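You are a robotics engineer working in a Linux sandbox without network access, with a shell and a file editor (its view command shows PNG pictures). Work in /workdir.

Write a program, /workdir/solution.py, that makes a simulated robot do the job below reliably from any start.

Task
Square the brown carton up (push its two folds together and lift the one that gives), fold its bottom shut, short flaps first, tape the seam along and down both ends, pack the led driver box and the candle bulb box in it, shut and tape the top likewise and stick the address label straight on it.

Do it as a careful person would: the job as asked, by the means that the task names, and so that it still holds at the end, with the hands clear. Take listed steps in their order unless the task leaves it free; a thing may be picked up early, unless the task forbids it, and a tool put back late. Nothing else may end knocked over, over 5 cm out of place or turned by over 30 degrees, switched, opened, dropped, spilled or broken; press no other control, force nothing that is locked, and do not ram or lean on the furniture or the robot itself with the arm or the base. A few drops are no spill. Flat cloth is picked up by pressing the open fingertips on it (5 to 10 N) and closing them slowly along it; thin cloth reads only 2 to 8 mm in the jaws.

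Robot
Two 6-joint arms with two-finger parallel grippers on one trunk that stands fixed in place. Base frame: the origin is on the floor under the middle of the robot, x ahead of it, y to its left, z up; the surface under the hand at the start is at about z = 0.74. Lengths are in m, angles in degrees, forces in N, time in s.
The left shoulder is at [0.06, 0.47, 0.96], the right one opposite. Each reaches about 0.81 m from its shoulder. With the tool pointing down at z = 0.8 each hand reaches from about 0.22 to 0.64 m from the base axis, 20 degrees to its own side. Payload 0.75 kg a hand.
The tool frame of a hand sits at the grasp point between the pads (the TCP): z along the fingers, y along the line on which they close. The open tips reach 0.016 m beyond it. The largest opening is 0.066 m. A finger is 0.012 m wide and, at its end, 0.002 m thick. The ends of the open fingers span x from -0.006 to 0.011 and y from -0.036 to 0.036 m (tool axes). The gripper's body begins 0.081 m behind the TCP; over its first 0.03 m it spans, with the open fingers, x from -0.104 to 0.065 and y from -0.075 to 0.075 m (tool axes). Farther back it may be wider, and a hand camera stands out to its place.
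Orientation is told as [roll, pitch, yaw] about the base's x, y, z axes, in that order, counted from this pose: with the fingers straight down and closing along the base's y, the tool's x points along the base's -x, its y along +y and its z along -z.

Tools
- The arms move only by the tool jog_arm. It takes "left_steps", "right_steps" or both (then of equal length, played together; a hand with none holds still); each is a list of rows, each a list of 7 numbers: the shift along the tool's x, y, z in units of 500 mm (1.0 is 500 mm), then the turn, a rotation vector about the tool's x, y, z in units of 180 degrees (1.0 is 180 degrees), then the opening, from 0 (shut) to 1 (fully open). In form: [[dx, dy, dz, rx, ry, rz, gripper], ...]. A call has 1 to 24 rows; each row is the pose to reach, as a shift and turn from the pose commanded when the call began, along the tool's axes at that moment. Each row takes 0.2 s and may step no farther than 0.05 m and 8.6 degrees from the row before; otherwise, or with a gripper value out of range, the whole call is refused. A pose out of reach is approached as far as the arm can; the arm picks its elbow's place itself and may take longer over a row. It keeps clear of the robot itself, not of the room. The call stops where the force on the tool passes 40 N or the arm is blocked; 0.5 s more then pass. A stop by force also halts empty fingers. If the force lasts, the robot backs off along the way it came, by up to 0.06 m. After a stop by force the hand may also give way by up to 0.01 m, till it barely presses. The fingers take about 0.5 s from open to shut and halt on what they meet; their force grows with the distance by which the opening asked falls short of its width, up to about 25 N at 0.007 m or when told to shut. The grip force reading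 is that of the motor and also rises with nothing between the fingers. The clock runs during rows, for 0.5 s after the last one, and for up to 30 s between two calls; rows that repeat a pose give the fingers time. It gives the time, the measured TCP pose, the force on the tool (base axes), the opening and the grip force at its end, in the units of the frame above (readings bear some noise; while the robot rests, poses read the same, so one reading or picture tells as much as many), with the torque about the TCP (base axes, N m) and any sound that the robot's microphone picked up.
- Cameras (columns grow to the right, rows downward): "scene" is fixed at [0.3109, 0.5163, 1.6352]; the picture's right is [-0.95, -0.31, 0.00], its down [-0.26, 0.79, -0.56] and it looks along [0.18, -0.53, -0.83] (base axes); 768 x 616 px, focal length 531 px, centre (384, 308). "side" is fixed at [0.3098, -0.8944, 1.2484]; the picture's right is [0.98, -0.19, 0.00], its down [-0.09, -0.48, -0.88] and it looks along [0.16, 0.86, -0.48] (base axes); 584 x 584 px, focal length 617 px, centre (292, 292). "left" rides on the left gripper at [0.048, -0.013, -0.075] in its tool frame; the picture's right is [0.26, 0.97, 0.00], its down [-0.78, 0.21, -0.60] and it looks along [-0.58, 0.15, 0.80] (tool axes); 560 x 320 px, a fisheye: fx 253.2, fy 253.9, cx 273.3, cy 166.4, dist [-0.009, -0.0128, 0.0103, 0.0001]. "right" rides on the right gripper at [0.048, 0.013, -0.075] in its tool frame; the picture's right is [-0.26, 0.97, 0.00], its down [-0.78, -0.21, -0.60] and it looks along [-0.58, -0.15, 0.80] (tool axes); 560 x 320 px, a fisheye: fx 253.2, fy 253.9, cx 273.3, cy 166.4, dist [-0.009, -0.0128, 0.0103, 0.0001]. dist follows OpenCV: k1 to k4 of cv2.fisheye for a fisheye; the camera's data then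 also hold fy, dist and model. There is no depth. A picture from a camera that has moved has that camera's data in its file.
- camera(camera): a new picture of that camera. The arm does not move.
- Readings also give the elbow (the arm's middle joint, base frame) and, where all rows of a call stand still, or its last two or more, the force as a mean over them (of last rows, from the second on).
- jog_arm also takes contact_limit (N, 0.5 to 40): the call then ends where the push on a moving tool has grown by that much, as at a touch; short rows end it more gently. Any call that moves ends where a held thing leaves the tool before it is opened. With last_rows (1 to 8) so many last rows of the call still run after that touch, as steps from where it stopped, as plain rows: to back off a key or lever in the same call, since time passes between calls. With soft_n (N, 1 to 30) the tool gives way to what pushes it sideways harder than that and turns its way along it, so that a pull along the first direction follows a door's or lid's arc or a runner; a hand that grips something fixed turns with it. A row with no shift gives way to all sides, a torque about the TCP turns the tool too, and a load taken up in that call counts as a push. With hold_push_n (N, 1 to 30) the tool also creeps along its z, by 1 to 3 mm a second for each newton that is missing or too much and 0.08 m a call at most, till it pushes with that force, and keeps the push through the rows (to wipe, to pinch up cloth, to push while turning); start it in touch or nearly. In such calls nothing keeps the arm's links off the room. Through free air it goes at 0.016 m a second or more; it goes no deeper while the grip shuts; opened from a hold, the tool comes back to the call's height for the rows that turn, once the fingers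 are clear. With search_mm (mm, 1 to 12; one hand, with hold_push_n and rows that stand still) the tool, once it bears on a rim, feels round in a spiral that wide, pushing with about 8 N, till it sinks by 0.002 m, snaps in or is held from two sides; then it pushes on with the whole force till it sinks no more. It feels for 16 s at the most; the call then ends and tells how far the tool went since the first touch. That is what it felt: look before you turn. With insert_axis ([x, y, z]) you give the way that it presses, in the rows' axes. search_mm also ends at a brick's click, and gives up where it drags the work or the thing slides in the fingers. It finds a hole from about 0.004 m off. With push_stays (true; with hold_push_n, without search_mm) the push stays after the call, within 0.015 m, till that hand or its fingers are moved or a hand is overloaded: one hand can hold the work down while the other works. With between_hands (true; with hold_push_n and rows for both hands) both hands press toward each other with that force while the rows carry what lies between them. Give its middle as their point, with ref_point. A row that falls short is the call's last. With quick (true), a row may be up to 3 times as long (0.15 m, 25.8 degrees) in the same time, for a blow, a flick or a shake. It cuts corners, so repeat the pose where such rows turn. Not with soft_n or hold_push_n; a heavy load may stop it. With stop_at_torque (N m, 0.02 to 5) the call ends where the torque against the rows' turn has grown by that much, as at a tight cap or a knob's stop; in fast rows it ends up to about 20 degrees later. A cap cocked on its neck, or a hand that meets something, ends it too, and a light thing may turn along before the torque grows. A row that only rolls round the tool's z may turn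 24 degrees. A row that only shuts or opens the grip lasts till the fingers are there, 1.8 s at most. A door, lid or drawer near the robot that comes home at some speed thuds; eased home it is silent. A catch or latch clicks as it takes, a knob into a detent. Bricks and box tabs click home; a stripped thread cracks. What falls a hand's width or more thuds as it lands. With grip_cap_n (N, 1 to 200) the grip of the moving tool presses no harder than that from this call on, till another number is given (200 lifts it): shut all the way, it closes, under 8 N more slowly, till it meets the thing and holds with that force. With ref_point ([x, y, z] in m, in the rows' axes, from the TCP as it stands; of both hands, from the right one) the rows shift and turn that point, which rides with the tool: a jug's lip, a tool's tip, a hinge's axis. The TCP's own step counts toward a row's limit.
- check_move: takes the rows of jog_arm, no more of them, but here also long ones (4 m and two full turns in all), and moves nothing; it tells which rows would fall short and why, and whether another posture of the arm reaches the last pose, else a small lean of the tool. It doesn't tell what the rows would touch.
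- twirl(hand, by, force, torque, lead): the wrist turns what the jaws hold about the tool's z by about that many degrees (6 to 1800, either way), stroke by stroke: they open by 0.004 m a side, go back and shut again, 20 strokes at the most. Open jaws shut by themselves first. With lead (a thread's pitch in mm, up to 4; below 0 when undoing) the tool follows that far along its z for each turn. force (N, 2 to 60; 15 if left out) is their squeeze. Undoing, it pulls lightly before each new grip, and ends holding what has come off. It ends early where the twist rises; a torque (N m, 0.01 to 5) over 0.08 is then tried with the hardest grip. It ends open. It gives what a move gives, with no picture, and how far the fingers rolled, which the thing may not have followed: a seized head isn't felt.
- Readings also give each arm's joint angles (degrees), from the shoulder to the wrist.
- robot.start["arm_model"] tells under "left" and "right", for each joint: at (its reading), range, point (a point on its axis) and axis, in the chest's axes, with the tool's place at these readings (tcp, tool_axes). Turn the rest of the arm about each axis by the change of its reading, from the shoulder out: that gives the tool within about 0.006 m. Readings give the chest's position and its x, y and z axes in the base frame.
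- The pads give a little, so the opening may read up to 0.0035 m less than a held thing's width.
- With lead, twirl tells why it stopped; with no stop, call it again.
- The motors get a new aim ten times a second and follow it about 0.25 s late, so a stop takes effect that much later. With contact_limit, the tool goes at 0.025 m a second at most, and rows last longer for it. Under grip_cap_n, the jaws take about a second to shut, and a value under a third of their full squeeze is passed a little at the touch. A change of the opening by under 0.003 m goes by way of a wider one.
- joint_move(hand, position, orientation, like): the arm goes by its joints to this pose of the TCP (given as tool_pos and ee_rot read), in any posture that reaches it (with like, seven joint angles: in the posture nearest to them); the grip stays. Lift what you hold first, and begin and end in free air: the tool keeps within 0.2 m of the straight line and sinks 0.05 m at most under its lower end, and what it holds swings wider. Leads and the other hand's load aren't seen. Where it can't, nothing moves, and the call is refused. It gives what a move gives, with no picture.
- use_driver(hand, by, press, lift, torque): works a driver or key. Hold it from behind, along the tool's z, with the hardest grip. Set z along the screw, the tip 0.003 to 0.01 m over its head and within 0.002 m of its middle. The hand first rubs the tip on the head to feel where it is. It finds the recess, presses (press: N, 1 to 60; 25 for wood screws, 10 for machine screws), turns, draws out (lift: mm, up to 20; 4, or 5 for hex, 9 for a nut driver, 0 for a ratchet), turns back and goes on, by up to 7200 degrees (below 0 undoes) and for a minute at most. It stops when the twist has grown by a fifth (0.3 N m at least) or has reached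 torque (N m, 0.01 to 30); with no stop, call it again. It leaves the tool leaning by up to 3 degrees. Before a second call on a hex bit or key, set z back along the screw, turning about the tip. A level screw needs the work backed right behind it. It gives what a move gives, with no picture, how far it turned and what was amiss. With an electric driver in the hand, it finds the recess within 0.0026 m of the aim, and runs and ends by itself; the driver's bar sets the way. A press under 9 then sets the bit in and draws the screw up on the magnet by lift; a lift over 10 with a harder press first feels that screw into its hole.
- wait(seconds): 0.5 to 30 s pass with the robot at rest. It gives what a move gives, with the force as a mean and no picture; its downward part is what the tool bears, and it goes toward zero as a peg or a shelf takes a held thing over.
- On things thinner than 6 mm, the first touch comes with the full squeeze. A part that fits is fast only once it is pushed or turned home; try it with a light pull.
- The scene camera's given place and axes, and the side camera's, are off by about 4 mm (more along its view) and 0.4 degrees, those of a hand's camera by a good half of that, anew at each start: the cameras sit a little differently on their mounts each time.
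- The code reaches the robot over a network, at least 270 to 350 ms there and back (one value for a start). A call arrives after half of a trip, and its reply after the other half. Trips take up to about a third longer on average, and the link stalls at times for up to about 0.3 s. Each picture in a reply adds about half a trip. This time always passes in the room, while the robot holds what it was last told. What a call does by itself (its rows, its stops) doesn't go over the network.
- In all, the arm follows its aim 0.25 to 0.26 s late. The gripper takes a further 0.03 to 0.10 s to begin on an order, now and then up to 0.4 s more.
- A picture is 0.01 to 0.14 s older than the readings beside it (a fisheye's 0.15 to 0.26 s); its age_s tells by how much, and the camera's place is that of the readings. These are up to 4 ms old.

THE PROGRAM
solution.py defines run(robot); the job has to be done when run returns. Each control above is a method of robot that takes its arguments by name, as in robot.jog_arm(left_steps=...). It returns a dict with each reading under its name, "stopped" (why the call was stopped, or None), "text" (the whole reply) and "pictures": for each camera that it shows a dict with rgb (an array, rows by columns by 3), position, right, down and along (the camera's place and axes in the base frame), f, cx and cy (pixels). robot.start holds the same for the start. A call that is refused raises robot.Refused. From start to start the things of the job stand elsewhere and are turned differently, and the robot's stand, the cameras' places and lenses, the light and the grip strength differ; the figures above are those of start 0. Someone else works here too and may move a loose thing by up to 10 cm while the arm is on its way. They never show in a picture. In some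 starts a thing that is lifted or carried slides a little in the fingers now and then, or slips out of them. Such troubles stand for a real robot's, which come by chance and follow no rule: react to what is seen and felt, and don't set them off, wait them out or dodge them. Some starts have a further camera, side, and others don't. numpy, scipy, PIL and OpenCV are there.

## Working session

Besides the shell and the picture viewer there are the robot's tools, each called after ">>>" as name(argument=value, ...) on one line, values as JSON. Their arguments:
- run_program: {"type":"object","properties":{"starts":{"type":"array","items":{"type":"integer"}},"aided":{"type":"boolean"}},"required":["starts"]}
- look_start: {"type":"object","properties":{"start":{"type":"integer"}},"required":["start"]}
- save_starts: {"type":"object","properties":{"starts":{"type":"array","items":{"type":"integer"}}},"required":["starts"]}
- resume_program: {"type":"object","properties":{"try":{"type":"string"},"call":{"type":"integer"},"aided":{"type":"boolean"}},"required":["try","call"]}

Start 0 reads:
time: 0.0
left_tool_pos: [0.2778, 0.0793, 1.0568]
left_ee_rot: [0.8, 0.4, -0.2]
left_ft_force: [0.0, 0.4, 0.6]
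left_ft_torque: [0.07, 0.02, 0.02]
left_grip_width: 0.066
left_gripper_force: 0.1
left_joint angles: [60.9, 18.6, 0.0, 65.5, 0.0, 96.8, 60.6]
left_elbow: [0.134, 0.3372, 1.2249]
right_tool_pos: [0.3487, -0.2297, 1.0375]
right_ee_rot: [-0.5, 0.6, 0.1]
right_ft_force: [-0.5, 0.0, 0.2]
right_ft_torque: [0.04, 0.01, -0.03]
right_grip_width: 0.066
right_gripper_force: 0.1
right_joint angles: [39.8, 3.7, 0.0, 89.8, 0.0, 87.3, 39.7]
right_elbow: [0.1211, -0.4199, 1.2558]
chest position: [0.0001, 0.0, 0.96]
chest axes: [[1.0, 0.0004, 0.0], [-0.0004, 1.0, 0.0], [0.0, 0.0, 1.0]]
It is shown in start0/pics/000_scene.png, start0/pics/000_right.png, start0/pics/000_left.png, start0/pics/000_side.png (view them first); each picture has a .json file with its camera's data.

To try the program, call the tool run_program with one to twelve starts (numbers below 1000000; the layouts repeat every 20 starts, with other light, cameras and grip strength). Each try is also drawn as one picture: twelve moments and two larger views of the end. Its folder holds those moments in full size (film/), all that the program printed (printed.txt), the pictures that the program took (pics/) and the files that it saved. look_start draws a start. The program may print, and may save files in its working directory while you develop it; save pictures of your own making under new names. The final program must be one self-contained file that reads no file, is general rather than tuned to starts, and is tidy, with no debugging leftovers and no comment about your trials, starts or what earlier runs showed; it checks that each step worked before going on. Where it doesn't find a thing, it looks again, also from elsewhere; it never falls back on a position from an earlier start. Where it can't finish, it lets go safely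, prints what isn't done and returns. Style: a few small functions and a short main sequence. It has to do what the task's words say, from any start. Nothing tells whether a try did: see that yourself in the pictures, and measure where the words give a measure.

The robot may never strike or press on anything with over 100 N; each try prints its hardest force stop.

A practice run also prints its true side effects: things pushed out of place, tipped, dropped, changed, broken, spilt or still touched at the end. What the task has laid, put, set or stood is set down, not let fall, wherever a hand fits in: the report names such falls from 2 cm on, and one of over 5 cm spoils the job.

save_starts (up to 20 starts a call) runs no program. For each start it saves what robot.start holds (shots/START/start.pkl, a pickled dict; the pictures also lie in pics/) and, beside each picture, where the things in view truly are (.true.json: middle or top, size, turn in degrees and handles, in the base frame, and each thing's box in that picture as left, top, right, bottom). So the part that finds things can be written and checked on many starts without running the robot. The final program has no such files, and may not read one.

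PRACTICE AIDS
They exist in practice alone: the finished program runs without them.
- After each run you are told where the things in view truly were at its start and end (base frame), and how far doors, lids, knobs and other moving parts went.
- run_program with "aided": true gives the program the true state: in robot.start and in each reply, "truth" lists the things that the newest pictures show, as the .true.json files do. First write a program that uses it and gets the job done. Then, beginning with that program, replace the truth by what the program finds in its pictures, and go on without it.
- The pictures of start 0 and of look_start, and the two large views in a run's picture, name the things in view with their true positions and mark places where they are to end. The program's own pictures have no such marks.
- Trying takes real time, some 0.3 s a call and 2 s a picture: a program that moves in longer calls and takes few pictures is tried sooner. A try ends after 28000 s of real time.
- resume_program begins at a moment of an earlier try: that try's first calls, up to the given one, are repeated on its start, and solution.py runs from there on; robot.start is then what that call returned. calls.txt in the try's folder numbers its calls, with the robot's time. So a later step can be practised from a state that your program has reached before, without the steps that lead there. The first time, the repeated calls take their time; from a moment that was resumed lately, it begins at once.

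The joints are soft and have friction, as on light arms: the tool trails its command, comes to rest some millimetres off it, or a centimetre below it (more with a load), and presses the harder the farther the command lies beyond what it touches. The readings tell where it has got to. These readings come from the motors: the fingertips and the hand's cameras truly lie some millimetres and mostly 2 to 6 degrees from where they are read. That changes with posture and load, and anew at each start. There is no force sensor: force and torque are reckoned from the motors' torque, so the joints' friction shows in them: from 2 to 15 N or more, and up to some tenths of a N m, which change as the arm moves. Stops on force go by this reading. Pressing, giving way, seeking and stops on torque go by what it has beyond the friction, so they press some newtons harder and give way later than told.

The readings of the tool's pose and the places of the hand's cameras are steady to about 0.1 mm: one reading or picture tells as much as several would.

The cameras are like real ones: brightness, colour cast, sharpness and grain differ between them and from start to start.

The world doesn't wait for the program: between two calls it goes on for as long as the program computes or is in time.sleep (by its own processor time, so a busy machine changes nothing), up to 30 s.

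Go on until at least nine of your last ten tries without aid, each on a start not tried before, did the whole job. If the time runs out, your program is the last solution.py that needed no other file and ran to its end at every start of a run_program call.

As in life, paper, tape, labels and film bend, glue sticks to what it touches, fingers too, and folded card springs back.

```bash
cd /workdir; ls -laR . | head -50; nproc; free -g; python3 -c "import numpy, scipy, cv2, PIL; print(numpy.__version__, scipy.__version__, cv2.__version__, PIL.__version__)"; python3 --version; cat start0/pics/*.json
```

```text
.:
total 16
drwxr-xr-x  4 agent agent 4096 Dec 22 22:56 .
drwxr-xr-x 22 root  root  4096 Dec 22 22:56 ..
drwxr-xr-x  2 agent agent 4096 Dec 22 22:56 pics
drwxr-xr-x  3 agent agent 4096 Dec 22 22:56 start0

./pics:
total 8
drwxr-xr-x 2 agent agent 4096 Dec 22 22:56 .
drwxr-xr-x 4 agent agent 4096 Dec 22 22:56 ..

./start0:
total 12
drwxr-xr-x 3 agent agent 4096 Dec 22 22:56 .
drwxr-xr-x 4 agent agent 4096 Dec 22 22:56 ..
drwxr-xr-x 2 agent agent 4096 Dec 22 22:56 pics

./start0/pics:
total 1812
drwxr-xr-x 2 agent agent   4096 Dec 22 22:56 .
drwxr-xr-x 3 agent agent   4096 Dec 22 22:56 ..
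-rw-r--r-- 1 agent agent    269 Jan  1  1970 000_left.json
-rw-r--r-- 1 agent agent 264476 Jan  1  1970 000_left.png
-rw-r--r-- 1 agent agent    276 Jan  1  1970 000_right.json
-rw-r--r-- 1 agent agent 277682 Jan  1  1970 000_right.png
-rw-r--r-- 1 agent agent    196 Jan  1  1970 000_scene.json
-rw-r--r-- 1 agent agent 764515 Jan  1  1970 000_scene.png
-rw-r--r-- 1 agent agent    197 Jan  1  1970 000_side.json
-rw-r--r-- 1 agent agent 517523 Jan  1  1970 000_side.png
2
               total        used        free      shared  buff/cache   available
Mem:               3           0           3           0           0           3
Swap:              0           0           0
2.3.5 1.16.1 4.12.0 12.3.0
Python 3.13.15
{"position": [0.2307, 0.065, 1.1322], "right": [-0.2508, 0.9679, 0.0168], "down": [0.781, 0.192, 0.5944], "along": [0.572, 0.1622, -0.804], "f": 253.2, "cx": 273.3, "cy": 166.4, "fy": 253.9, "dist": [-0.009, -0.0128, 0.0103, 0.0001], "model": "fisheye", "age_s": 0.246}{"position": [0.3016, -0.2164, 1.1133], "right": [0.2556, 0.9668, -0.0088], "down": [0.782, -0.2014, 0.5899], "along": [0.5684, -0.1578, -0.8074], "f": 253.2, "cx": 273.3, "cy": 166.4, "fy": 253.9, "dist": [-0.009, -0.0128, 0.0103, 0.0001], "model": "fisheye", "age_s": 0.246}{"position": [0.3109, 0.5163, 1.6352], "right": [-0.9494, -0.3142, 0.0], "down": [-0.2608, 0.788, -0.5577], "along": [0.1752, -0.5295, -0.83], "f": 531.4, "cx": 384.0, "cy": 308.0, "age_s": 0.103}{"position": [0.3098, -0.8944, 1.2484], "right": [0.9824, -0.187, 0.0], "down": [-0.0905, -0.4754, -0.8751], "along": [0.1637, 0.8596, -0.484], "f": 616.6, "cx": 292.0, "cy": 292.0, "age_s": 0.056}
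```

View /workdir/start0/pics/000_scene.png

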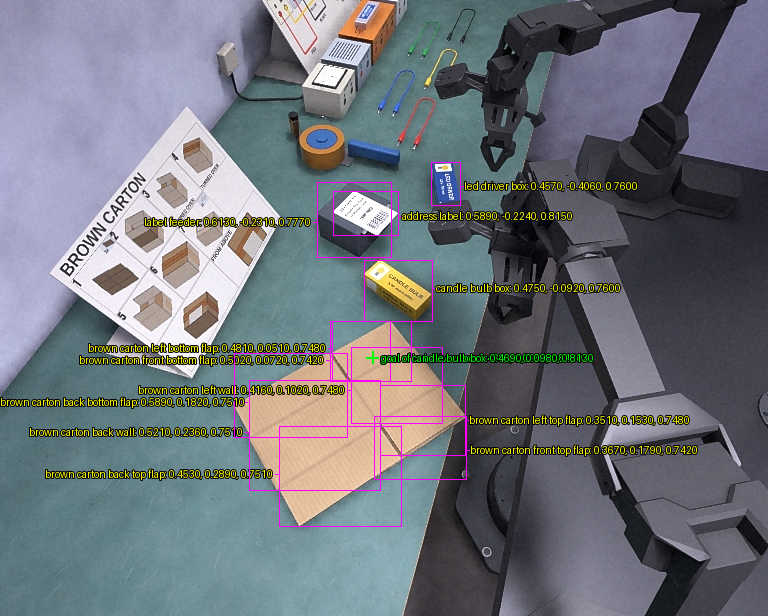

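View /workdir/start0/pics/000_side.png

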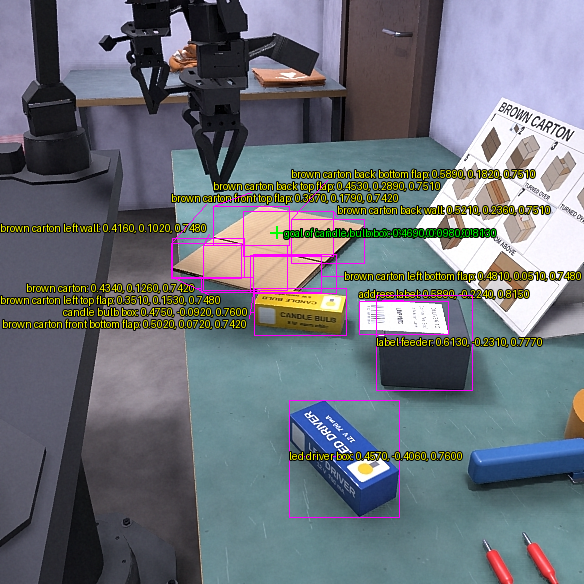

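View /workdir/start0/pics/000_left.png

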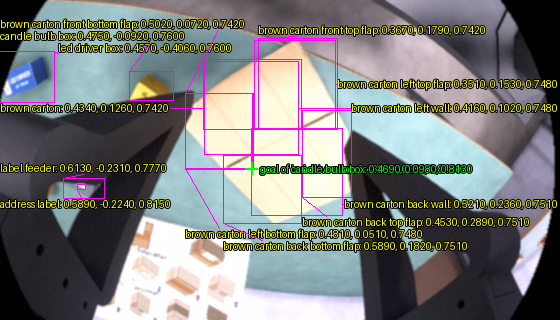

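View /workdir/start0/pics/000_right.png

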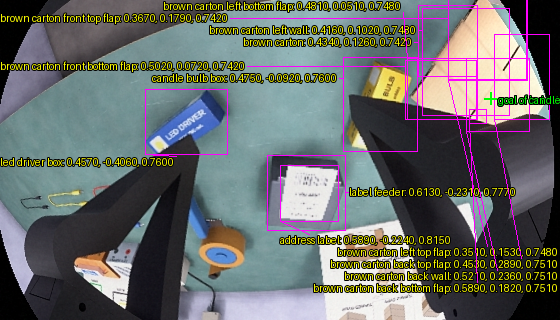

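>>> save_starts(starts=[0,1,2,3,4,5,6,7,8,9,10,11,12,13,14,15,16,17,18,19])

```text
shots/0: start.pkl, pics/000_scene.true.json, pics/000_right.true.json, pics/000_left.true.json, pics/000_side.true.json
shots/1: start.pkl, pics/000_scene.true.json, pics/000_right.true.json, pics/000_left.true.json, pics/000_side.true.json
shots/2: start.pkl, pics/000_scene.true.json, pics/000_right.true.json, pics/000_left.true.json, pics/000_side.true.json
shots/3: start.pkl, pics/000_scene.true.json, pics/000_right.true.json, pics/000_left.true.json, pics/000_side.true.json
shots/4: start.pkl, pics/000_scene.true.json, pics/000_right.true.json, pics/000_left.true.json, pics/000_side.true.json
shots/5: start.pkl, pics/000_scene.true.json, pics/000_right.true.json, pics/000_left.true.json, pics/000_side.true.json
shots/6: start.pkl, pics/000_scene.true.json, pics/000_right.true.json, pics/000_left.true.json, pics/000_side.true.json
shots/7: start.pkl, pics/000_scene.true.json, pics/000_right.true.json, pics/000_left.true.json, pics/000_side.true.json
shots/8: start.pkl, pics/000_scene.true.json, pics/000_right.true.json, pics/000_left.true.json, pics/000_side.true.json
shots/9: start.pkl, pics/000_scene.true.json, pics/000_right.true.json, pics/000_left.true.json, pics/000_side.true.json
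shots/10: start.pkl, pics/000_scene.true.json, pics/000_right.true.json, pics/000_left.true.json, pics/000_side.true.json
shots/11: start.pkl, pics/000_scene.true.json, pics/000_right.true.json, pics/000_left.true.json, pics/000_side.true.json
shots/12: start.pkl, pics/000_scene.true.json, pics/000_right.true.json, pics/000_left.true.json, pics/000_side.true.json
shots/13: start.pkl, pics/000_scene.true.json, pics/000_right.true.json, pics/000_left.true.json, pics/000_side.true.json
shots/14: start.pkl, pics/000_scene.true.json, pics/000_right.true.json, pics/000_left.true.json, pics/000_side.true.json
shots/15: start.pkl, pics/000_scene.true.json, pics/000_right.true.json, pics/000_left.true.json, pics/000_side.true.json
shots/16: start.pkl, pics/000_scene.true.json, pics/000_right.true.json, pics/000_left.true.json, pics/000_side.true.json
shots/17: start.pkl, pics/000_scene.true.json, pics/000_right.true.json, pics/000_left.true.json, pics/000_side.true.json
shots/18: start.pkl, pics/000_scene.true.json, pics/000_right.true.json, pics/000_left.true.json, pics/000_side.true.json
shots/19: start.pkl, pics/000_scene.true.json, pics/000_right.true.json, pics/000_left.true.json, pics/000_side.true.json
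```

```bash
cd /workdir; ls -R shots/0 shots/1; cat shots/0/pics/000_scene.true.json; python3 -c "
import pickle
s=pickle.load(open('shots/0/start.pkl','rb'))
for k,v in s.items():
    if k=='pictures':
        for c,p in v.items(): print(c,{kk:(vv if kk!='rgb' else vv.shape) for kk,vv in p.items()})
    else: print(k,':',v)
"
```

```text
shots/0:
pics
start.pkl

shots/0/pics:
000_left.json
000_left.png
000_left.true.json
000_right.json
000_right.png
000_right.true.json
000_scene.json
000_scene.png
000_scene.true.json
000_side.json
000_side.png
000_side.true.json

shots/1:
pics
start.pkl

shots/1/pics:
000_left.json
000_left.png
000_left.true.json
000_right.json
000_right.png
000_right.true.json
000_scene.json
000_scene.png
000_scene.true.json
000_side.json
000_side.png
000_side.true.json
{"time_s": 0.0, "things": [{"name": "brown carton", "centre": [0.434, 0.126, 0.742], "size": [0.2, 0.101, 0.004], "yaw": 52.0, "tilt": 0, "foot_top_z": [0.74, 0.743]}, {"name": "led driver box", "centre": [0.457, -0.406, 0.76], "size": [0.135, 0.05, 0.04], "yaw": 112.0, "tilt": 0, "foot_top_z": [0.74, 0.78], "box": [431, 162, 460, 205]}, {"name": "brown carton inside", "top": [0.469, 0.098, 0.813], "size": [0.188, 0.128], "yaw": 52.0}, {"name": "candle bulb box", "centre": [0.475, -0.092, 0.76], "size": [0.135, 0.05, 0.04], "yaw": 158.0, "tilt": 0, "foot_top_z": [0.74, 0.78], "box": [364, 260, 432, 321]}, {"name": "address label", "centre": [0.589, -0.224, 0.815], "size": [0.076, 0.114, 0.0], "yaw": -106.0, "tilt": 0, "foot_top_z": [0.814, 0.816], "box": [333, 191, 398, 235]}, {"name": "brown carton left top flap", "centre": [0.351, 0.153, 0.748], "handles": [[0.33, 0.17, 0.748]], "moves": "turns", "axis": [-0.62, -0.79, -0.03], "pivot": [0.379, 0.131, 0.748], "now": 0.0, "shut_open":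 [90.0, 0.0], "box": [380, 385, 465, 455]}, {"name": "brown carton left wall", "centre": [0.416, 0.102, 0.748], "moves": "turns", "axis": [0.79, -0.62, 0.0], "pivot": [0.459, 0.157, 0.749], "now": 2.0, "shut_open": [90.0, 0.0], "box": [351, 347, 442, 423]}, {"name": "brown carton front top flap", "centre": [0.367, 0.179, 0.742], "handles": [[0.345, 0.196, 0.742]], "moves": "turns", "axis": [0.62, 0.79, 0.0], "pivot": [0.395, 0.157, 0.742], "now": 0.0, "shut_open": [90.0, 0.0], "box": [374, 416, 466, 479]}, {"name": "brown carton left bottom flap", "centre": [0.481, 0.051, 0.748], "handles": [[0.516, 0.052, 0.749]], "moves": "turns", "axis": [0.62, 0.79, 0.03], "pivot": [0.453, 0.073, 0.748], "now": 0.0, "shut_open": [90.0, 0.0], "box": [332, 321, 411, 381]}, {"name": "label feeder", "centre": [0.613, -0.231, 0.777], "size": [0.12, 0.118, 0.075], "yaw": -106.0, "tilt": 0, "foot_top_z": [0.74, 0.815], "box": [317, 182, 391, 257]}, {"name": "brown carton front bottom flap", "centre": [0.502, 0.072, 0.742], "handles": [[0.504, 0.03, 0.742]], "moves": "turns", "axis": [-0.62, -0.79, 0.0], "pivot": [0.474, 0.094, 0.742], "now": 0.0, "shut_open": [90.0, 0.0], "box": [330, 321, 390, 381]}, {"name": "brown carton back top flap", "centre": [0.453, 0.289, 0.751], "handles": [[0.432, 0.306, 0.751]], "moves": "turns", "axis": [-0.62, -0.79, 0.0], "pivot": [0.481, 0.267, 0.751], "now": 0.0, "shut_open": [90.0, 0.0], "box": [279, 426, 401, 526]}, {"name": "brown carton back wall", "centre": [0.521, 0.236, 0.751], "moves": "turns", "axis": [0.79, -0.62, 0.0], "pivot": [0.583, 0.314, 0.749], "now": 178.0, "shut_open": [90.0, 0.0], "box": [249, 380, 380, 490]}, {"name": "brown carton back bottom flap", "centre": [0.589, 0.182, 0.751], "handles": [[0.63, 0.191, 0.751]], "moves": "turns", "axis":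 [0.62, 0.79, 0.0], "pivot": [0.561, 0.204, 0.751], "now": 0.0, "shut_open": [90.0, 0.0], "box": [234, 353, 347, 437]}]}stopped : None
text : time: 0.0
left_tool_pos: [0.2778, 0.0793, 1.0568]
left_ee_rot: [0.8, 0.4, -0.2]
left_ft_force: [0.0, 0.4, 0.6]
left_ft_torque: [0.07, 0.02, 0.02]
left_grip_width: 0.066
left_gripper_force: 0.1
left_joint angles: [60.9, 18.6, 0.0, 65.5, 0.0, 96.8, 60.6]
left_elbow: [0.134, 0.3372, 1.2249]
right_tool_pos: [0.3487, -0.2297, 1.0375]
right_ee_rot: [-0.5, 0.6, 0.1]
right_ft_force: [-0.5, 0.0, 0.2]
right_ft_torque: [0.04, 0.01, -0.03]
right_grip_width: 0.066
right_gripper_force: 0.1
right_joint angles: [39.8, 3.7, 0.0, 89.8, 0.0, 87.3, 39.7]
right_elbow: [0.1211, -0.4199, 1.2558]
chest position: [0.0001, 0.0, 0.96]
chest axes: [[1.0, 0.0004, 0.0], [-0.0004, 1.0, 0.0], [0.0, 0.0, 1.0]]
time : 0.0
left_tool_pos : [0.2778, 0.0793, 1.0568]
left_ee_rot : [0.8, 0.4, -0.2]
left_ft_force : [0.0, 0.4, 0.6]
left_ft_torque : [0.07, 0.02, 0.02]
left_grip_width : 0.066
left_gripper_force : 0.1
left_joint angles : [60.9, 18.6, 0.0, 65.5, 0.0, 96.8, 60.6]
left_elbow : [0.134, 0.3372, 1.2249]
right_tool_pos : [0.3487, -0.2297, 1.0375]
right_ee_rot : [-0.5, 0.6, 0.1]
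right_ft_force : [-0.5, 0.0, 0.2]
right_ft_torque : [0.04, 0.01, -0.03]
right_grip_width : 0.066
right_gripper_force : 0.1
right_joint angles : [39.8, 3.7, 0.0, 89.8, 0.0, 87.3, 39.7]
right_elbow : [0.1211, -0.4199, 1.2558]
chest position : [0.0001, 0.0, 0.96]
chest axes : [[1.0, 0.0004, 0.0], [-0.0004, 1.0, 0.0], [0.0, 0.0, 1.0]]
scene {'position': array([0.3109, 0.5163, 1.6352]), 'right': array([-0.9494, -0.3142,  0.    ]), 'down': array([-0.2608,  0.788 , -0.5577]), 'along': array([ 0.1752, -0.5295, -0.83  ]), 'f': 531.4, 'cx': 384.0, 'cy': 308.0, 'age_s': 0.103, 'rgb': (616, 768, 3)}
right {'position': array([ 0.3016, -0.2164,  1.1133]), 'right': array([ 0.2556,  0.9668, -0.0088]), 'down': array([ 0.782 , -0.2014,  0.5899]), 'along': array([ 0.5684, -0.1578, -0.8074]), 'f': 253.2, 'cx': 273.3, 'cy': 166.4, 'fy': 253.9, 'dist': array([-0.009 , -0.0128,  0.0103,  0.0001]), 'model': 'fisheye', 'age_s': 0.246, 'rgb': (320, 560, 3)}
left {'position': array([0.2307, 0.065 , 1.1322]), 'right': array([-0.2508,  0.9679,  0.0168]), 'down': array([0.781 , 0.192 , 0.5944]), 'along': array([ 0.572 ,  0.1622, -0.804 ]), 'f': 253.2, 'cx': 273.3, 'cy': 166.4, 'fy': 253.9, 'dist': array([-0.009 , -0.0128,  0.0103,  0.0001]), 'model': 'fisheye', 'age_s': 0.246, 'rgb': (320, 560, 3)}
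side {'position': array([ 0.3098, -0.8944,  1.2484]), 'right': array([ 0.9824, -0.187 ,  0.    ]), 'down': array([-0.0905, -0.4754, -0.8751]), 'along': array([ 0.1637,  0.8596, -0.484 ]), 'f': 616.6, 'cx': 292.0, 'cy': 292.0, 'age_s': 0.056, 'rgb': (584, 584, 3)}
arm_model : {'left': {'at': [60.9, 18.56, 0.0, 65.49, 0.0, 96.84, 60.6], 'range': [[-175.0, 175.0], [-104.0, 70.0], [0.0, 0.0], [2.0, 178.0], [-175.0, 175.0], [-105.0, 126.0], [-175.0, 175.0]], 'point': [[0.06, 0.47, -0.048], [0.06, 0.47, 0.0], [0.06, 0.47, 0.0], [0.1339, 0.3372, 0.2655], [0.2306, 0.1634, 0.2862], [0.279, 0.0765, 0.2966], [0.2782, 0.0779, 0.1919]], 'axis': [[0.0, 0.0, -1.0], [0.8738, 0.4863, 0.0], [0.0, 0.0, 0.0], [0.8738, 0.4863, 0.0], [-0.4837, 0.8691, -0.1038], [0.8738, 0.4863, 0.0], [0.0075, -0.0135, 0.9999]], 'slides': [False, False, False, False, False, False, False], 'tcp': [0.2776, 0.0792, 0.0969], 'tool_axes': [[-1.0, 0.0044, 0.0068], [0.0045, 0.9999, 0.0134], [-0.0067, 0.0135, -0.9999]]}, 'right': {'at': [39.77, 3.69, 0.0, 89.8, 0.02, 87.32, 39.66], 'range': [[-175.0, 175.0], [-104.0, 70.0], [0.0, 0.0], [2.0, 178.0], [-175.0, 175.0], [-105.0, 126.0], [-175.0, 175.0]], 'point': [[0.06, -0.47, -0.0481], [0.06, -0.47, 0.0], [0.06, -0.47, 0.0], [0.1205, -0.4196, 0.2955], [0.274, -0.2919, 0.2834], [0.3507, -0.2281, 0.2773], [0.3495, -0.229, 0.1726]], 'axis': [[0.0, 0.0, 1.0], [-0.6397, 0.7687, 0.0], [0.0, 0.0, 0.0], [-0.6397, 0.7687, 0.0], [0.7672, 0.6385, -0.0608], [-0.6397, 0.7687, 0.0003], [-0.011, -0.0087, -0.9999]], 'slides': [False, False, False, False, False, False, False], 'tcp': [0.3486, -0.2298, 0.0776], 'tool_axes': [[-0.9999, -0.0009, 0.0102], [-0.001, 1.0, -0.0087], [-0.0102, -0.0087, -0.9999]]}}
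```

```bash
cd /workdir; mkdir -p v; python3 -c "
from PIL import Image
im=Image.open('shots/0/pics/000_scene.png'); print(im.size)
im.crop((30,80,330,400)).resize((1200,1280),Image.LANCZOS).save('v/a.png')
im=Image.open('shots/0/pics/000_side.png')
im.crop((400,80,584,350)).resize((920,1350),Image.LANCZOS).save('v/b.png')
ims=[Image.open(f'shots/{i}/pics/000_scene.png') for i in range(20)]
for k in range(4):
    W=Image.new('RGB',(768*2,616*3))
    for j in range(5): W.paste(ims[k*5+j],((j%2)*768,(j//2)*616))
    W.save(f'v/m{k}.png')
"; ls shots/*/pics/*side.png
```

```text
(768, 616)
shots/0/pics/000_side.png
shots/1/pics/000_side.png
shots/10/pics/000_side.png
shots/11/pics/000_side.png
shots/12/pics/000_side.png
shots/13/pics/000_side.png
shots/14/pics/000_side.png
shots/15/pics/000_side.png
shots/16/pics/000_side.png
shots/17/pics/000_side.png
shots/18/pics/000_side.png
shots/19/pics/000_side.png
shots/2/pics/000_side.png
shots/3/pics/000_side.png
shots/4/pics/000_side.png
shots/5/pics/000_side.png
shots/6/pics/000_side.png
shots/7/pics/000_side.png
shots/8/pics/000_side.png
shots/9/pics/000_side.png
```

View /workdir/v/a.png

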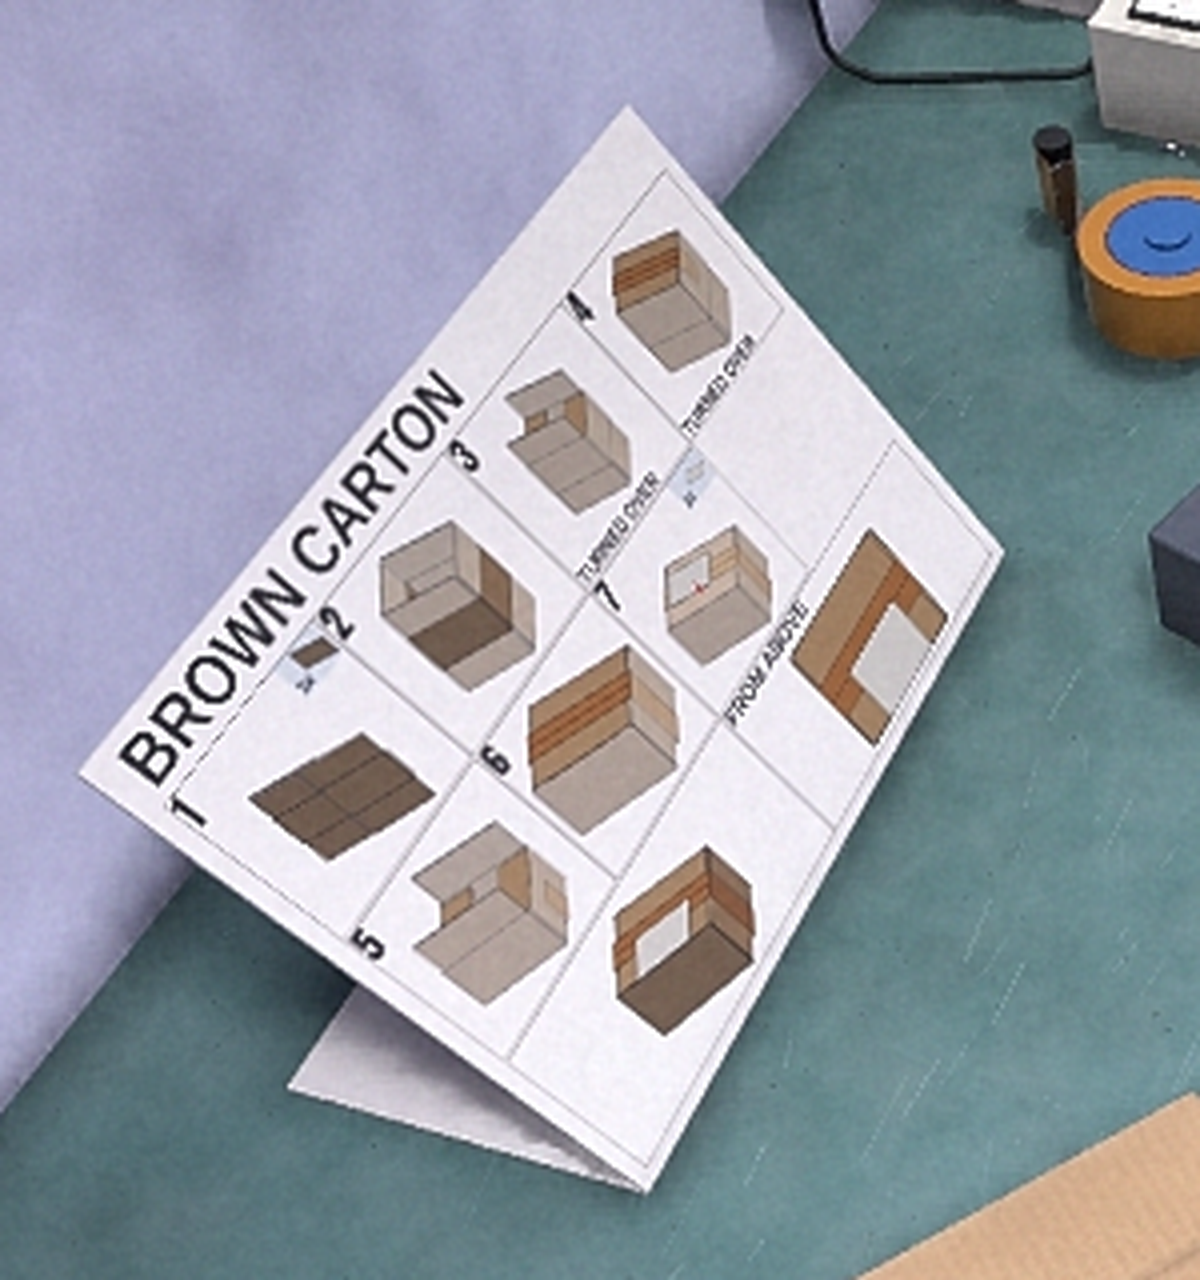

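View /workdir/v/m0.png

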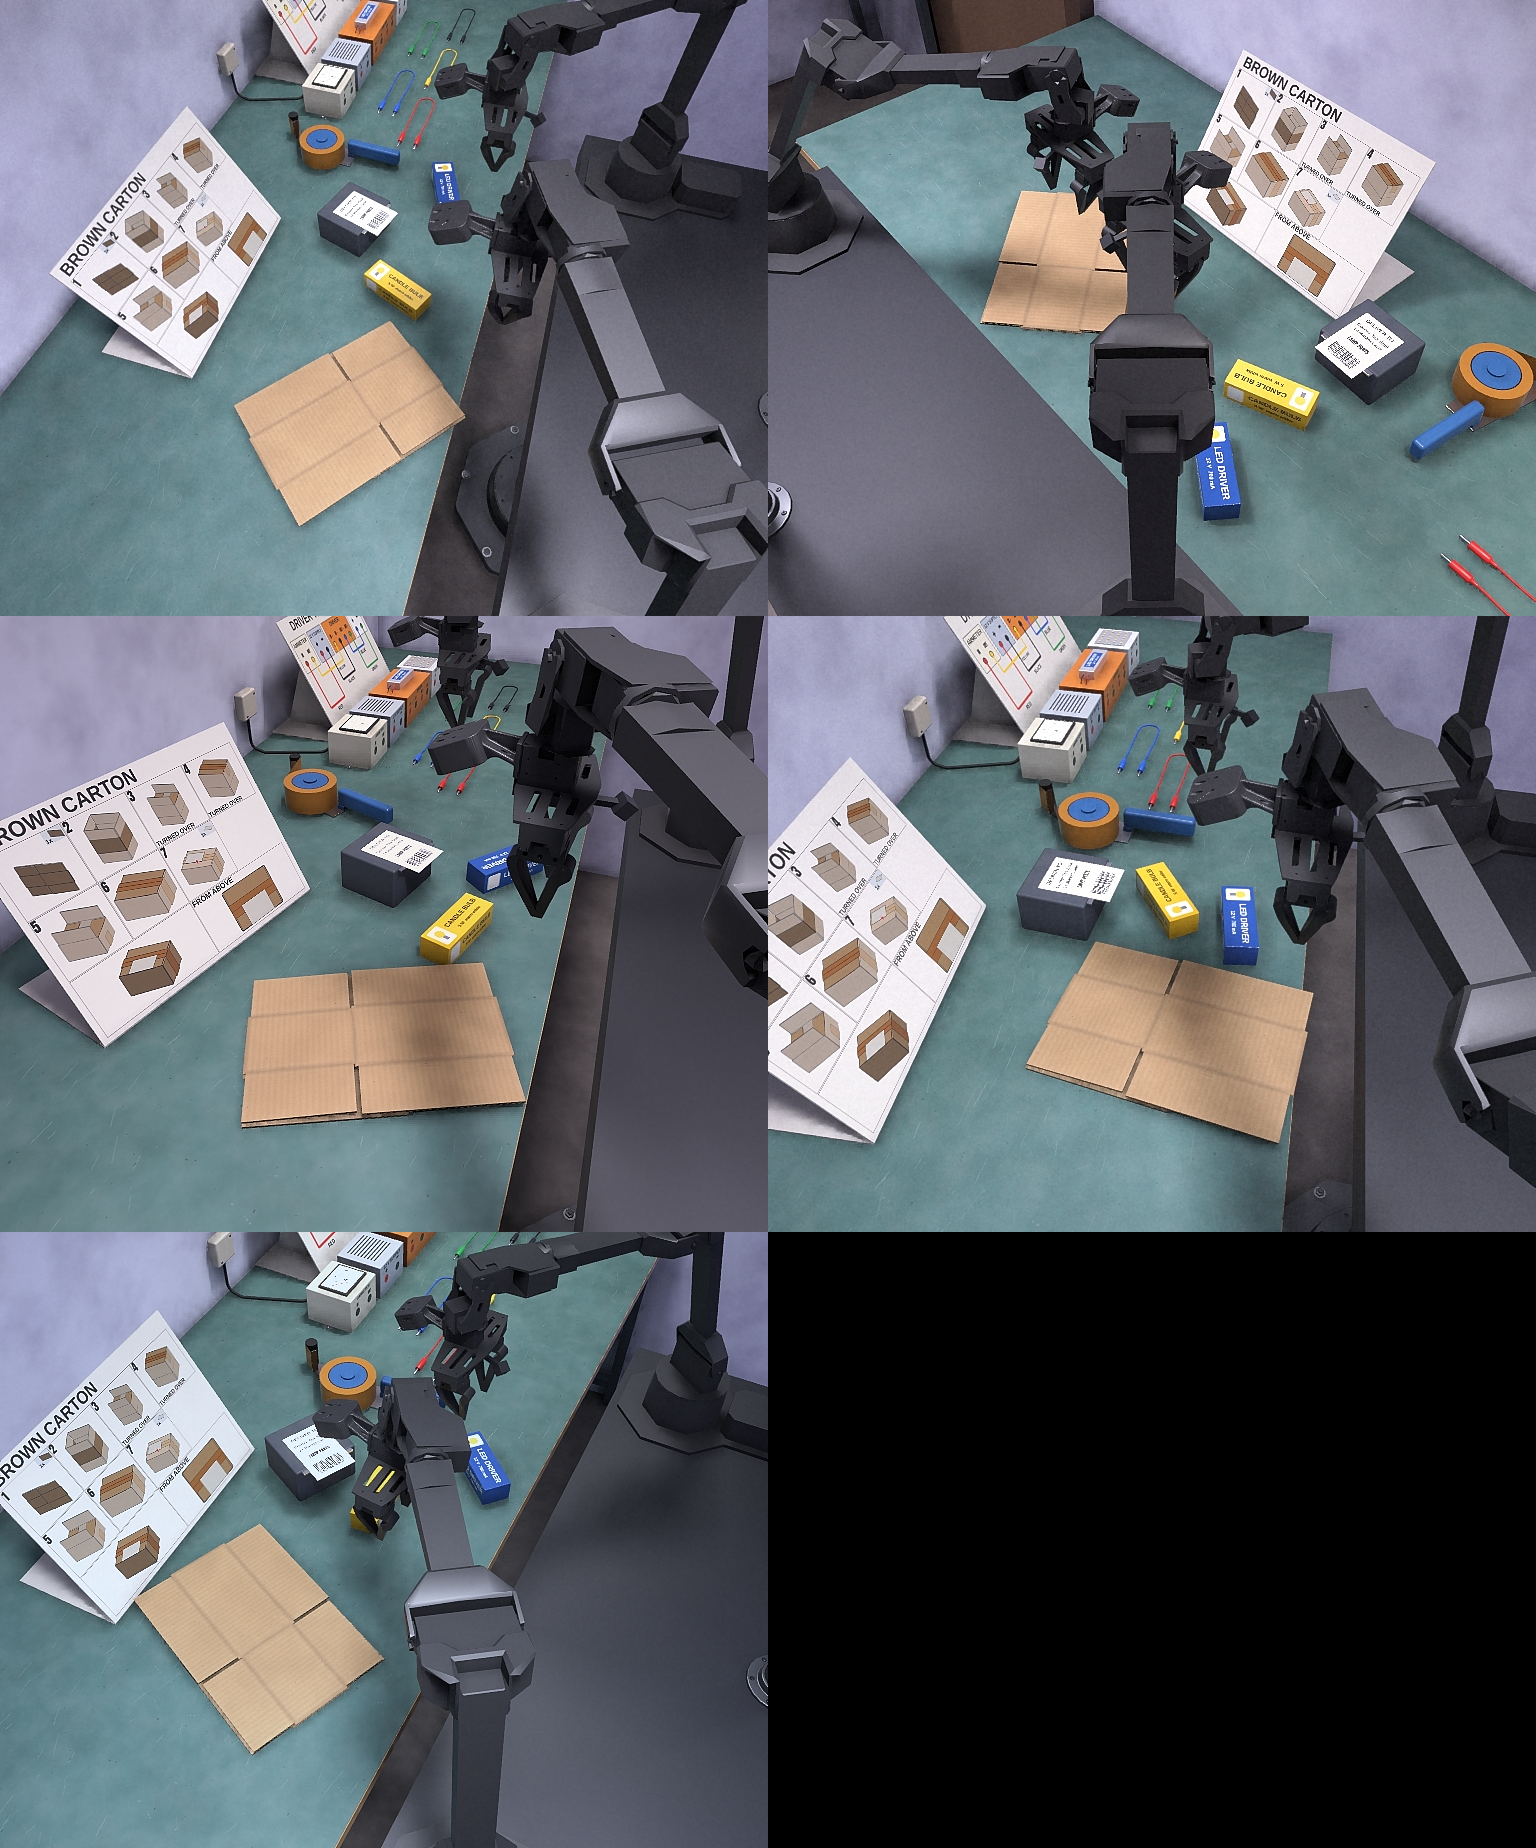

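```bash
cd /workdir; cat > tab.py <<'E'
import json,glob,pickle,numpy as np
names={}
for i in range(20):
    T={}
    for f in glob.glob(f'shots/{i}/pics/*.true.json'):
        for t in json.load(open(f))['things']: T[t['name']]=t
    s=pickle.load(open(f'shots/{i}/start.pkl','rb'))
    print(i,'scene',s['pictures']['scene']['position'],s['pictures']['scene']['f'],'side',s['pictures']['side']['position'], 'L',s['left_tool_pos'],'R',s['right_tool_pos'])
    for n in T: names[n]=names.get(n,0)+1
    for n,t in T.items():
        if 'flap' in n or 'wall' in n or 'inside' in n: continue
        print('    ',n,t.get('centre'),t.get('size'),t.get('yaw'),t.get('handles',''))
print(names)
E
python3 tab.py
```

```text
0 scene [0.3109 0.5163 1.6352] 531.4 side [ 0.3098 -0.8944  1.2484] L [0.2778, 0.0793, 1.0568] R [0.3487, -0.2297, 1.0375]
     brown carton [0.434, 0.126, 0.742] [0.2, 0.101, 0.004] 52.0 
     led driver box [0.457, -0.406, 0.76] [0.135, 0.05, 0.04] 112.0 
     candle bulb box [0.475, -0.092, 0.76] [0.135, 0.05, 0.04] 158.0 
     address label [0.589, -0.224, 0.815] [0.076, 0.114, 0.0] -106.0 
     label feeder [0.613, -0.231, 0.777] [0.12, 0.118, 0.075] -106.0 
1 scene [-0.1594 -0.7331  1.8043] 846.2 side [ 0.115  -0.8225  1.2145] L [0.3471, 0.0578, 1.0279] R [0.3006, -0.185, 1.0754]
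     brown carton [0.372, 0.15, 0.742] [0.2, 0.101, 0.004] 44.0 
     led driver box [0.319, -0.298, 0.76] [0.135, 0.05, 0.04] -125.0 
     candle bulb box [0.474, -0.255, 0.76] [0.135, 0.05, 0.04] 111.0 
     address label [0.612, -0.301, 0.815] [0.076, 0.114, 0.0] -93.0 
2 scene [0.2516 0.5901 1.4002] 646.4 side [0.022  1.3951 1.3518] L [0.2775, 0.0792, 1.0519] R [0.4593, -0.3536, 1.0261]
     led driver box [0.365, -0.377, 0.76] [0.135, 0.05, 0.04] 51.0 
     candle bulb box [0.402, -0.179, 0.76] [0.135, 0.05, 0.04] -106.0 
     address label [0.527, -0.281, 0.815] [0.076, 0.114, 0.0] -105.0 
     label feeder [0.552, -0.288, 0.777] [0.12, 0.118, 0.075] -105.0 
     red banana plug [0.519, -0.661, 0.746] [0.012, 0.012, 0.059] 0.0 
3 scene [0.3195 0.5254 1.502 ] 680.8 side [-0.011  -0.7611  1.2525] L [0.2876, 0.0215, 1.0473] R [0.4259, -0.3275, 0.9874]
     led driver box [0.353, -0.243, 0.76] [0.135, 0.05, 0.04] 100.0 
     candle bulb box [0.475, -0.274, 0.76] [0.135, 0.05, 0.04] -54.0 
     address label [0.6, -0.233, 0.815] [0.076, 0.114, 0.0] -93.0 
     label feeder [0.626, -0.234, 0.777] [0.12, 0.118, 0.075] -93.0 
     blue tape gun [0.615, -0.45, 0.769] [0.307, 0.125, 0.058] -1.0 [[0.521, -0.465, 0.769]]
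     red banana plug [0.561, -0.561, 0.746] [0.012, 0.012, 0.059] 0.0 
4 scene [0.0278 0.7406 1.8759] 846.2 side [ 0.1289 -0.7928  1.1027] L [0.3261, 0.1354, 1.0449] R [0.3295, -0.1256, 1.0285]
     brown carton [0.454, 0.242, 0.742] [0.2, 0.101, 0.004] -23.0 
     led driver box [0.339, -0.249, 0.76] [0.135, 0.05, 0.04] 137.0 
     candle bulb box [0.468, -0.105, 0.76] [0.135, 0.05, 0.04] -86.0 
     address label [0.588, -0.107, 0.815] [0.076, 0.114, 0.0] -117.0 
     label feeder [0.611, -0.119, 0.777] [0.12, 0.118, 0.075] -117.0 
     blue tape gun [0.613, -0.334, 0.769] [0.307, 0.125, 0.058] 5.0 [[0.521, -0.36, 0.769]]
5 scene [-0.1636 -0.7672  2.225 ] 846.2 side [ 0.0369 -0.7621  1.1699] L [0.3423, 0.084, 0.9807] R [0.3494, -0.2289, 1.0715]
     brown carton [0.459, 0.046, 0.742] [0.2, 0.101, 0.004] 133.0 
     led driver box [0.444, -0.235, 0.76] [0.135, 0.05, 0.04] -57.0 
     candle bulb box [0.585, -0.188, 0.76] [0.135, 0.05, 0.04] -118.0 
     address label [0.568, -0.345, 0.815] [0.076, 0.114, 0.0] -96.0 
     label feeder [0.593, -0.348, 0.777] [0.12, 0.118, 0.075] -96.0 
6 scene [ 0.2839 -0.1479  1.7602] 610.1 side [ 0.2931 -0.7667  1.0817] L [0.3614, 0.209, 1.0028] R [0.3381, -0.098, 0.9827]
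     brown carton [0.417, 0.242, 0.742] [0.2, 0.101, 0.004] 19.0 
     led driver box [0.565, -0.047, 0.76] [0.135, 0.05, 0.04] -178.0 
     candle bulb box [0.393, -0.165, 0.76] [0.135, 0.05, 0.04] -57.0 
     address label [0.565, -0.196, 0.815] [0.076, 0.114, 0.0] -97.0 
     label feeder [0.591, -0.199, 0.777] [0.12, 0.118, 0.075] -97.0 
7 scene [0.1436 0.6887 1.4207] 669.9 side [ 0.3347 -0.8501  1.1264] L [0.3427, 0.082, 0.9959] R [0.3627, -0.2063, 0.9872]
     brown carton [0.469, 0.086, 0.742] [0.2, 0.101, 0.004] 64.0 
     led driver box [0.358, -0.269, 0.76] [0.135, 0.05, 0.04] -91.0 
     candle bulb box [0.304, -0.112, 0.76] [0.135, 0.05, 0.04] 104.0 
     address label [0.614, -0.154, 0.815] [0.076, 0.114, 0.0] -95.0 
     label feeder [0.64, -0.156, 0.777] [0.12, 0.118, 0.075] -95.0 
8 scene [ 0.3263 -0.1937  1.8621] 767.1 side [-0.3446  0.3137  1.1899] L [0.3517, 0.002, 0.9823] R [0.3239, -0.2645, 1.0549]
     led driver box [0.332, -0.424, 0.76] [0.135, 0.05, 0.04] 95.0 
     candle bulb box [0.425, -0.349, 0.76] [0.135, 0.05, 0.04] 80.0 
     address label [0.576, -0.324, 0.815] [0.076, 0.114, 0.0] -79.0 
     label feeder [0.601, -0.319, 0.777] [0.12, 0.118, 0.075] -79.0 
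9 scene [0.3794 0.7101 1.4345] 612.0 side [0.8007 1.4783 1.4518] L [0.3838, 0.1631, 0.9817] R [0.3115, -0.7297, 0.9931]
     led driver box [0.503, -0.119, 0.76] [0.135, 0.05, 0.04] 82.0 
     candle bulb box [0.388, -0.267, 0.76] [0.135, 0.05, 0.04] 111.0 
     address label [0.607, -0.171, 0.815] [0.076, 0.114, 0.0] -110.0 
     yellow banana plug [0.519, -0.811, 0.746] [0.012, 0.012, 0.059] 0.0 
10 scene [0.1571 0.6271 1.3987] 661.6 side [ 0.0243 -0.8131  1.2248] L [0.2878, 0.0198, 1.0633] R [0.3638, -0.2548, 1.0135]
     brown carton [0.378, 0.083, 0.742] [0.2, 0.101, 0.004] 9.0 
     led driver box [0.314, -0.302, 0.76] [0.135, 0.05, 0.04] 55.0 
     candle bulb box [0.453, -0.313, 0.76] [0.135, 0.05, 0.04] 69.0 
     address label [0.622, -0.304, 0.815] [0.076, 0.114, 0.0] -84.0 
     label feeder [0.648, -0.301, 0.777] [0.12, 0.118, 0.075] -84.0 
11 scene [0.3483 0.4816 1.5827] 681.7 side [ 0.0244 -1.1895  1.1946] L [0.2867, 0.0332, 1.0607] R [0.3949, -0.3023, 1.0269]
     brown carton [0.398, 0.082, 0.742] [0.2, 0.101, 0.004] -70.0 
     led driver box [0.337, -0.233, 0.76] [0.135, 0.05, 0.04] -67.0 
     candle bulb box [0.471, -0.287, 0.76] [0.135, 0.05, 0.04] 94.0 
     address label [0.602, -0.194, 0.815] [0.076, 0.114, 0.0] -62.0 
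     label feeder [0.625, -0.182, 0.777] [0.12, 0.118, 0.075] -62.0 
12 scene [0.0386 0.803  1.4034] 663.4 side [-0.146   1.5855  1.4872] L [0.3562, 0.2183, 1.0356] R [0.3301, -0.1238, 1.0064]
     brown carton [0.481, 0.231, 0.742] [0.2, 0.101, 0.004] 110.0 
     led driver box [0.354, -0.21, 0.76] [0.135, 0.05, 0.04] 61.0 
     candle bulb box [0.464, -0.198, 0.76] [0.135, 0.05, 0.04] -86.0 
     address label [0.663, -0.159, 0.815] [0.076, 0.114, 0.0] -88.0 
13 scene [0.1106 0.7197 1.8909] 846.2 side [0.2843 0.9016 1.0435] L [0.3029, 0.1813, 1.0754] R [0.34, -0.0939, 1.0299]
     brown carton [0.392, 0.216, 0.742] [0.2, 0.101, 0.004] -41.0 
     led driver box [0.36, -0.221, 0.76] [0.135, 0.05, 0.04] -166.0 
     candle bulb box [0.378, -0.093, 0.76] [0.135, 0.05, 0.04] -17.0 
     address label [0.559, -0.155, 0.815] [0.076, 0.114, 0.0] -116.0 
     label feeder [0.583, -0.166, 0.777] [0.12, 0.118, 0.075] -116.0 
14 scene [ 0.0428 -0.1864  1.6114] 671.3 side [0.1428 0.9183 1.2398] L [0.4569, 0.3283, 0.9893] R [0.3454, -0.0698, 1.0085]
     brown carton [0.448, 0.275, 0.742] [0.2, 0.101, 0.004] 64.0 
     led driver box [0.426, 0.082, 0.76] [0.135, 0.05, 0.04] -173.0 
     candle bulb box [0.4, -0.139, 0.76] [0.135, 0.05, 0.04] -80.0 
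     address label [0.571, -0.113, 0.815] [0.076, 0.114, 0.0] -95.0 
15 scene [-0.2458  0.8132  1.6717] 846.2 side [-0.1517  1.9416  1.7689] L [0.3682, 0.1957, 0.9848] R [0.3404, -0.0899, 0.9715]
     brown carton [0.422, 0.268, 0.742] [0.2, 0.101, 0.004] -73.0 
     led driver box [0.325, -0.247, 0.76] [0.135, 0.05, 0.04] -173.0 
     candle bulb box [0.383, -0.1, 0.76] [0.135, 0.05, 0.04] 92.0 
     address label [0.532, -0.101, 0.815] [0.076, 0.114, 0.0] -124.0 
     label feeder [0.554, -0.115, 0.777] [0.12, 0.118, 0.075] -124.0 
     carton leaflet [0.758, 0.161, 0.873] [0.42, 0.193, 0.265] -92.0 
16 scene [0.3094 0.6908 1.4365] 641.5 side [-0.0701  1.1177  1.0904] L [0.4085, 0.2214, 1.0032] R [0.2697, -0.1027, 1.0716]
     brown carton [0.493, 0.22, 0.742] [0.2, 0.101, 0.004] -106.0 
     led driver box [0.313, -0.168, 0.76] [0.135, 0.05, 0.04] -80.0 
     candle bulb box [0.424, -0.223, 0.76] [0.135, 0.05, 0.04] 79.0 
     address label [0.558, -0.114, 0.815] [0.076, 0.114, 0.0] -97.0 
     label feeder [0.584, -0.117, 0.777] [0.12, 0.118, 0.075] -97.0 
17 scene [0.2797 0.4846 1.7528] 491.7 side [ 0.0773 -1.079   1.2376] L [0.3145, 0.1613, 1.041] R [0.3277, -0.7157, 1.0632]
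     brown carton [0.506, 0.179, 0.742] [0.2, 0.101, 0.004] 102.0 
     led driver box [0.388, -0.271, 0.76] [0.135, 0.05, 0.04] 53.0 
     candle bulb box [0.534, -0.106, 0.76] [0.135, 0.05, 0.04] -76.0 
     address label [0.636, -0.142, 0.815] [0.076, 0.114, 0.0] -96.0 
     yellow banana plug [0.569, -0.761, 0.746] [0.012, 0.012, 0.059] 0.0 
     red patch lead [0.59, -0.623, 0.742] None None 
18 scene [0.2712 1.1329 1.5203] 846.2 side [-0.3042 -0.4081  1.0691] L [0.4298, 0.2774, 1.0297] R [0.2791, -0.0715, 1.0404]
     brown carton [0.45, 0.244, 0.742] [0.2, 0.101, 0.004] -7.0 
     led driver box [0.357, -0.018, 0.76] [0.135, 0.05, 0.04] 88.0 
     candle bulb box [0.353, -0.181, 0.76] [0.135, 0.05, 0.04] 110.0 
     address label [0.556, -0.091, 0.815] [0.076, 0.114, 0.0] -66.0 
     label feeder [0.58, -0.081, 0.777] [0.12, 0.118, 0.075] -66.0 
19 scene [0.26  0.694 1.445] 647.9 side [-0.5103 -0.6663  1.2963] L [0.3338, 0.115, 1.0325] R [0.2639, -0.117, 1.0731]
     brown carton [0.521, 0.203, 0.742] [0.2, 0.101, 0.004] -110.0 
     led driver box [0.312, -0.155, 0.76] [0.135, 0.05, 0.04] 110.0 
     candle bulb box [0.429, -0.212, 0.76] [0.135, 0.05, 0.04] 106.0 
     address label [0.601, -0.192, 0.815] [0.076, 0.114, 0.0] -85.0 
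{'brown carton': 16, 'led driver box': 20, 'brown carton inside': 20, 'candle bulb box': 20, 'address label': 20, 'brown carton left top flap': 20, 'brown carton left wall': 20, 'brown carton front top flap': 20, 'brown carton left bottom flap': 19, 'label feeder': 14, 'brown carton front bottom flap': 20, 'brown carton back top flap': 20, 'brown carton back wall': 20, 'brown carton back bottom flap': 20, 'brown carton right bottom flap': 12, 'brown carton right top flap': 12, 'red banana plug': 2, 'blue tape gun': 2, 'brown carton right wall': 6, 'yellow banana plug': 2, 'carton leaflet': 1, 'red patch lead': 1}
```

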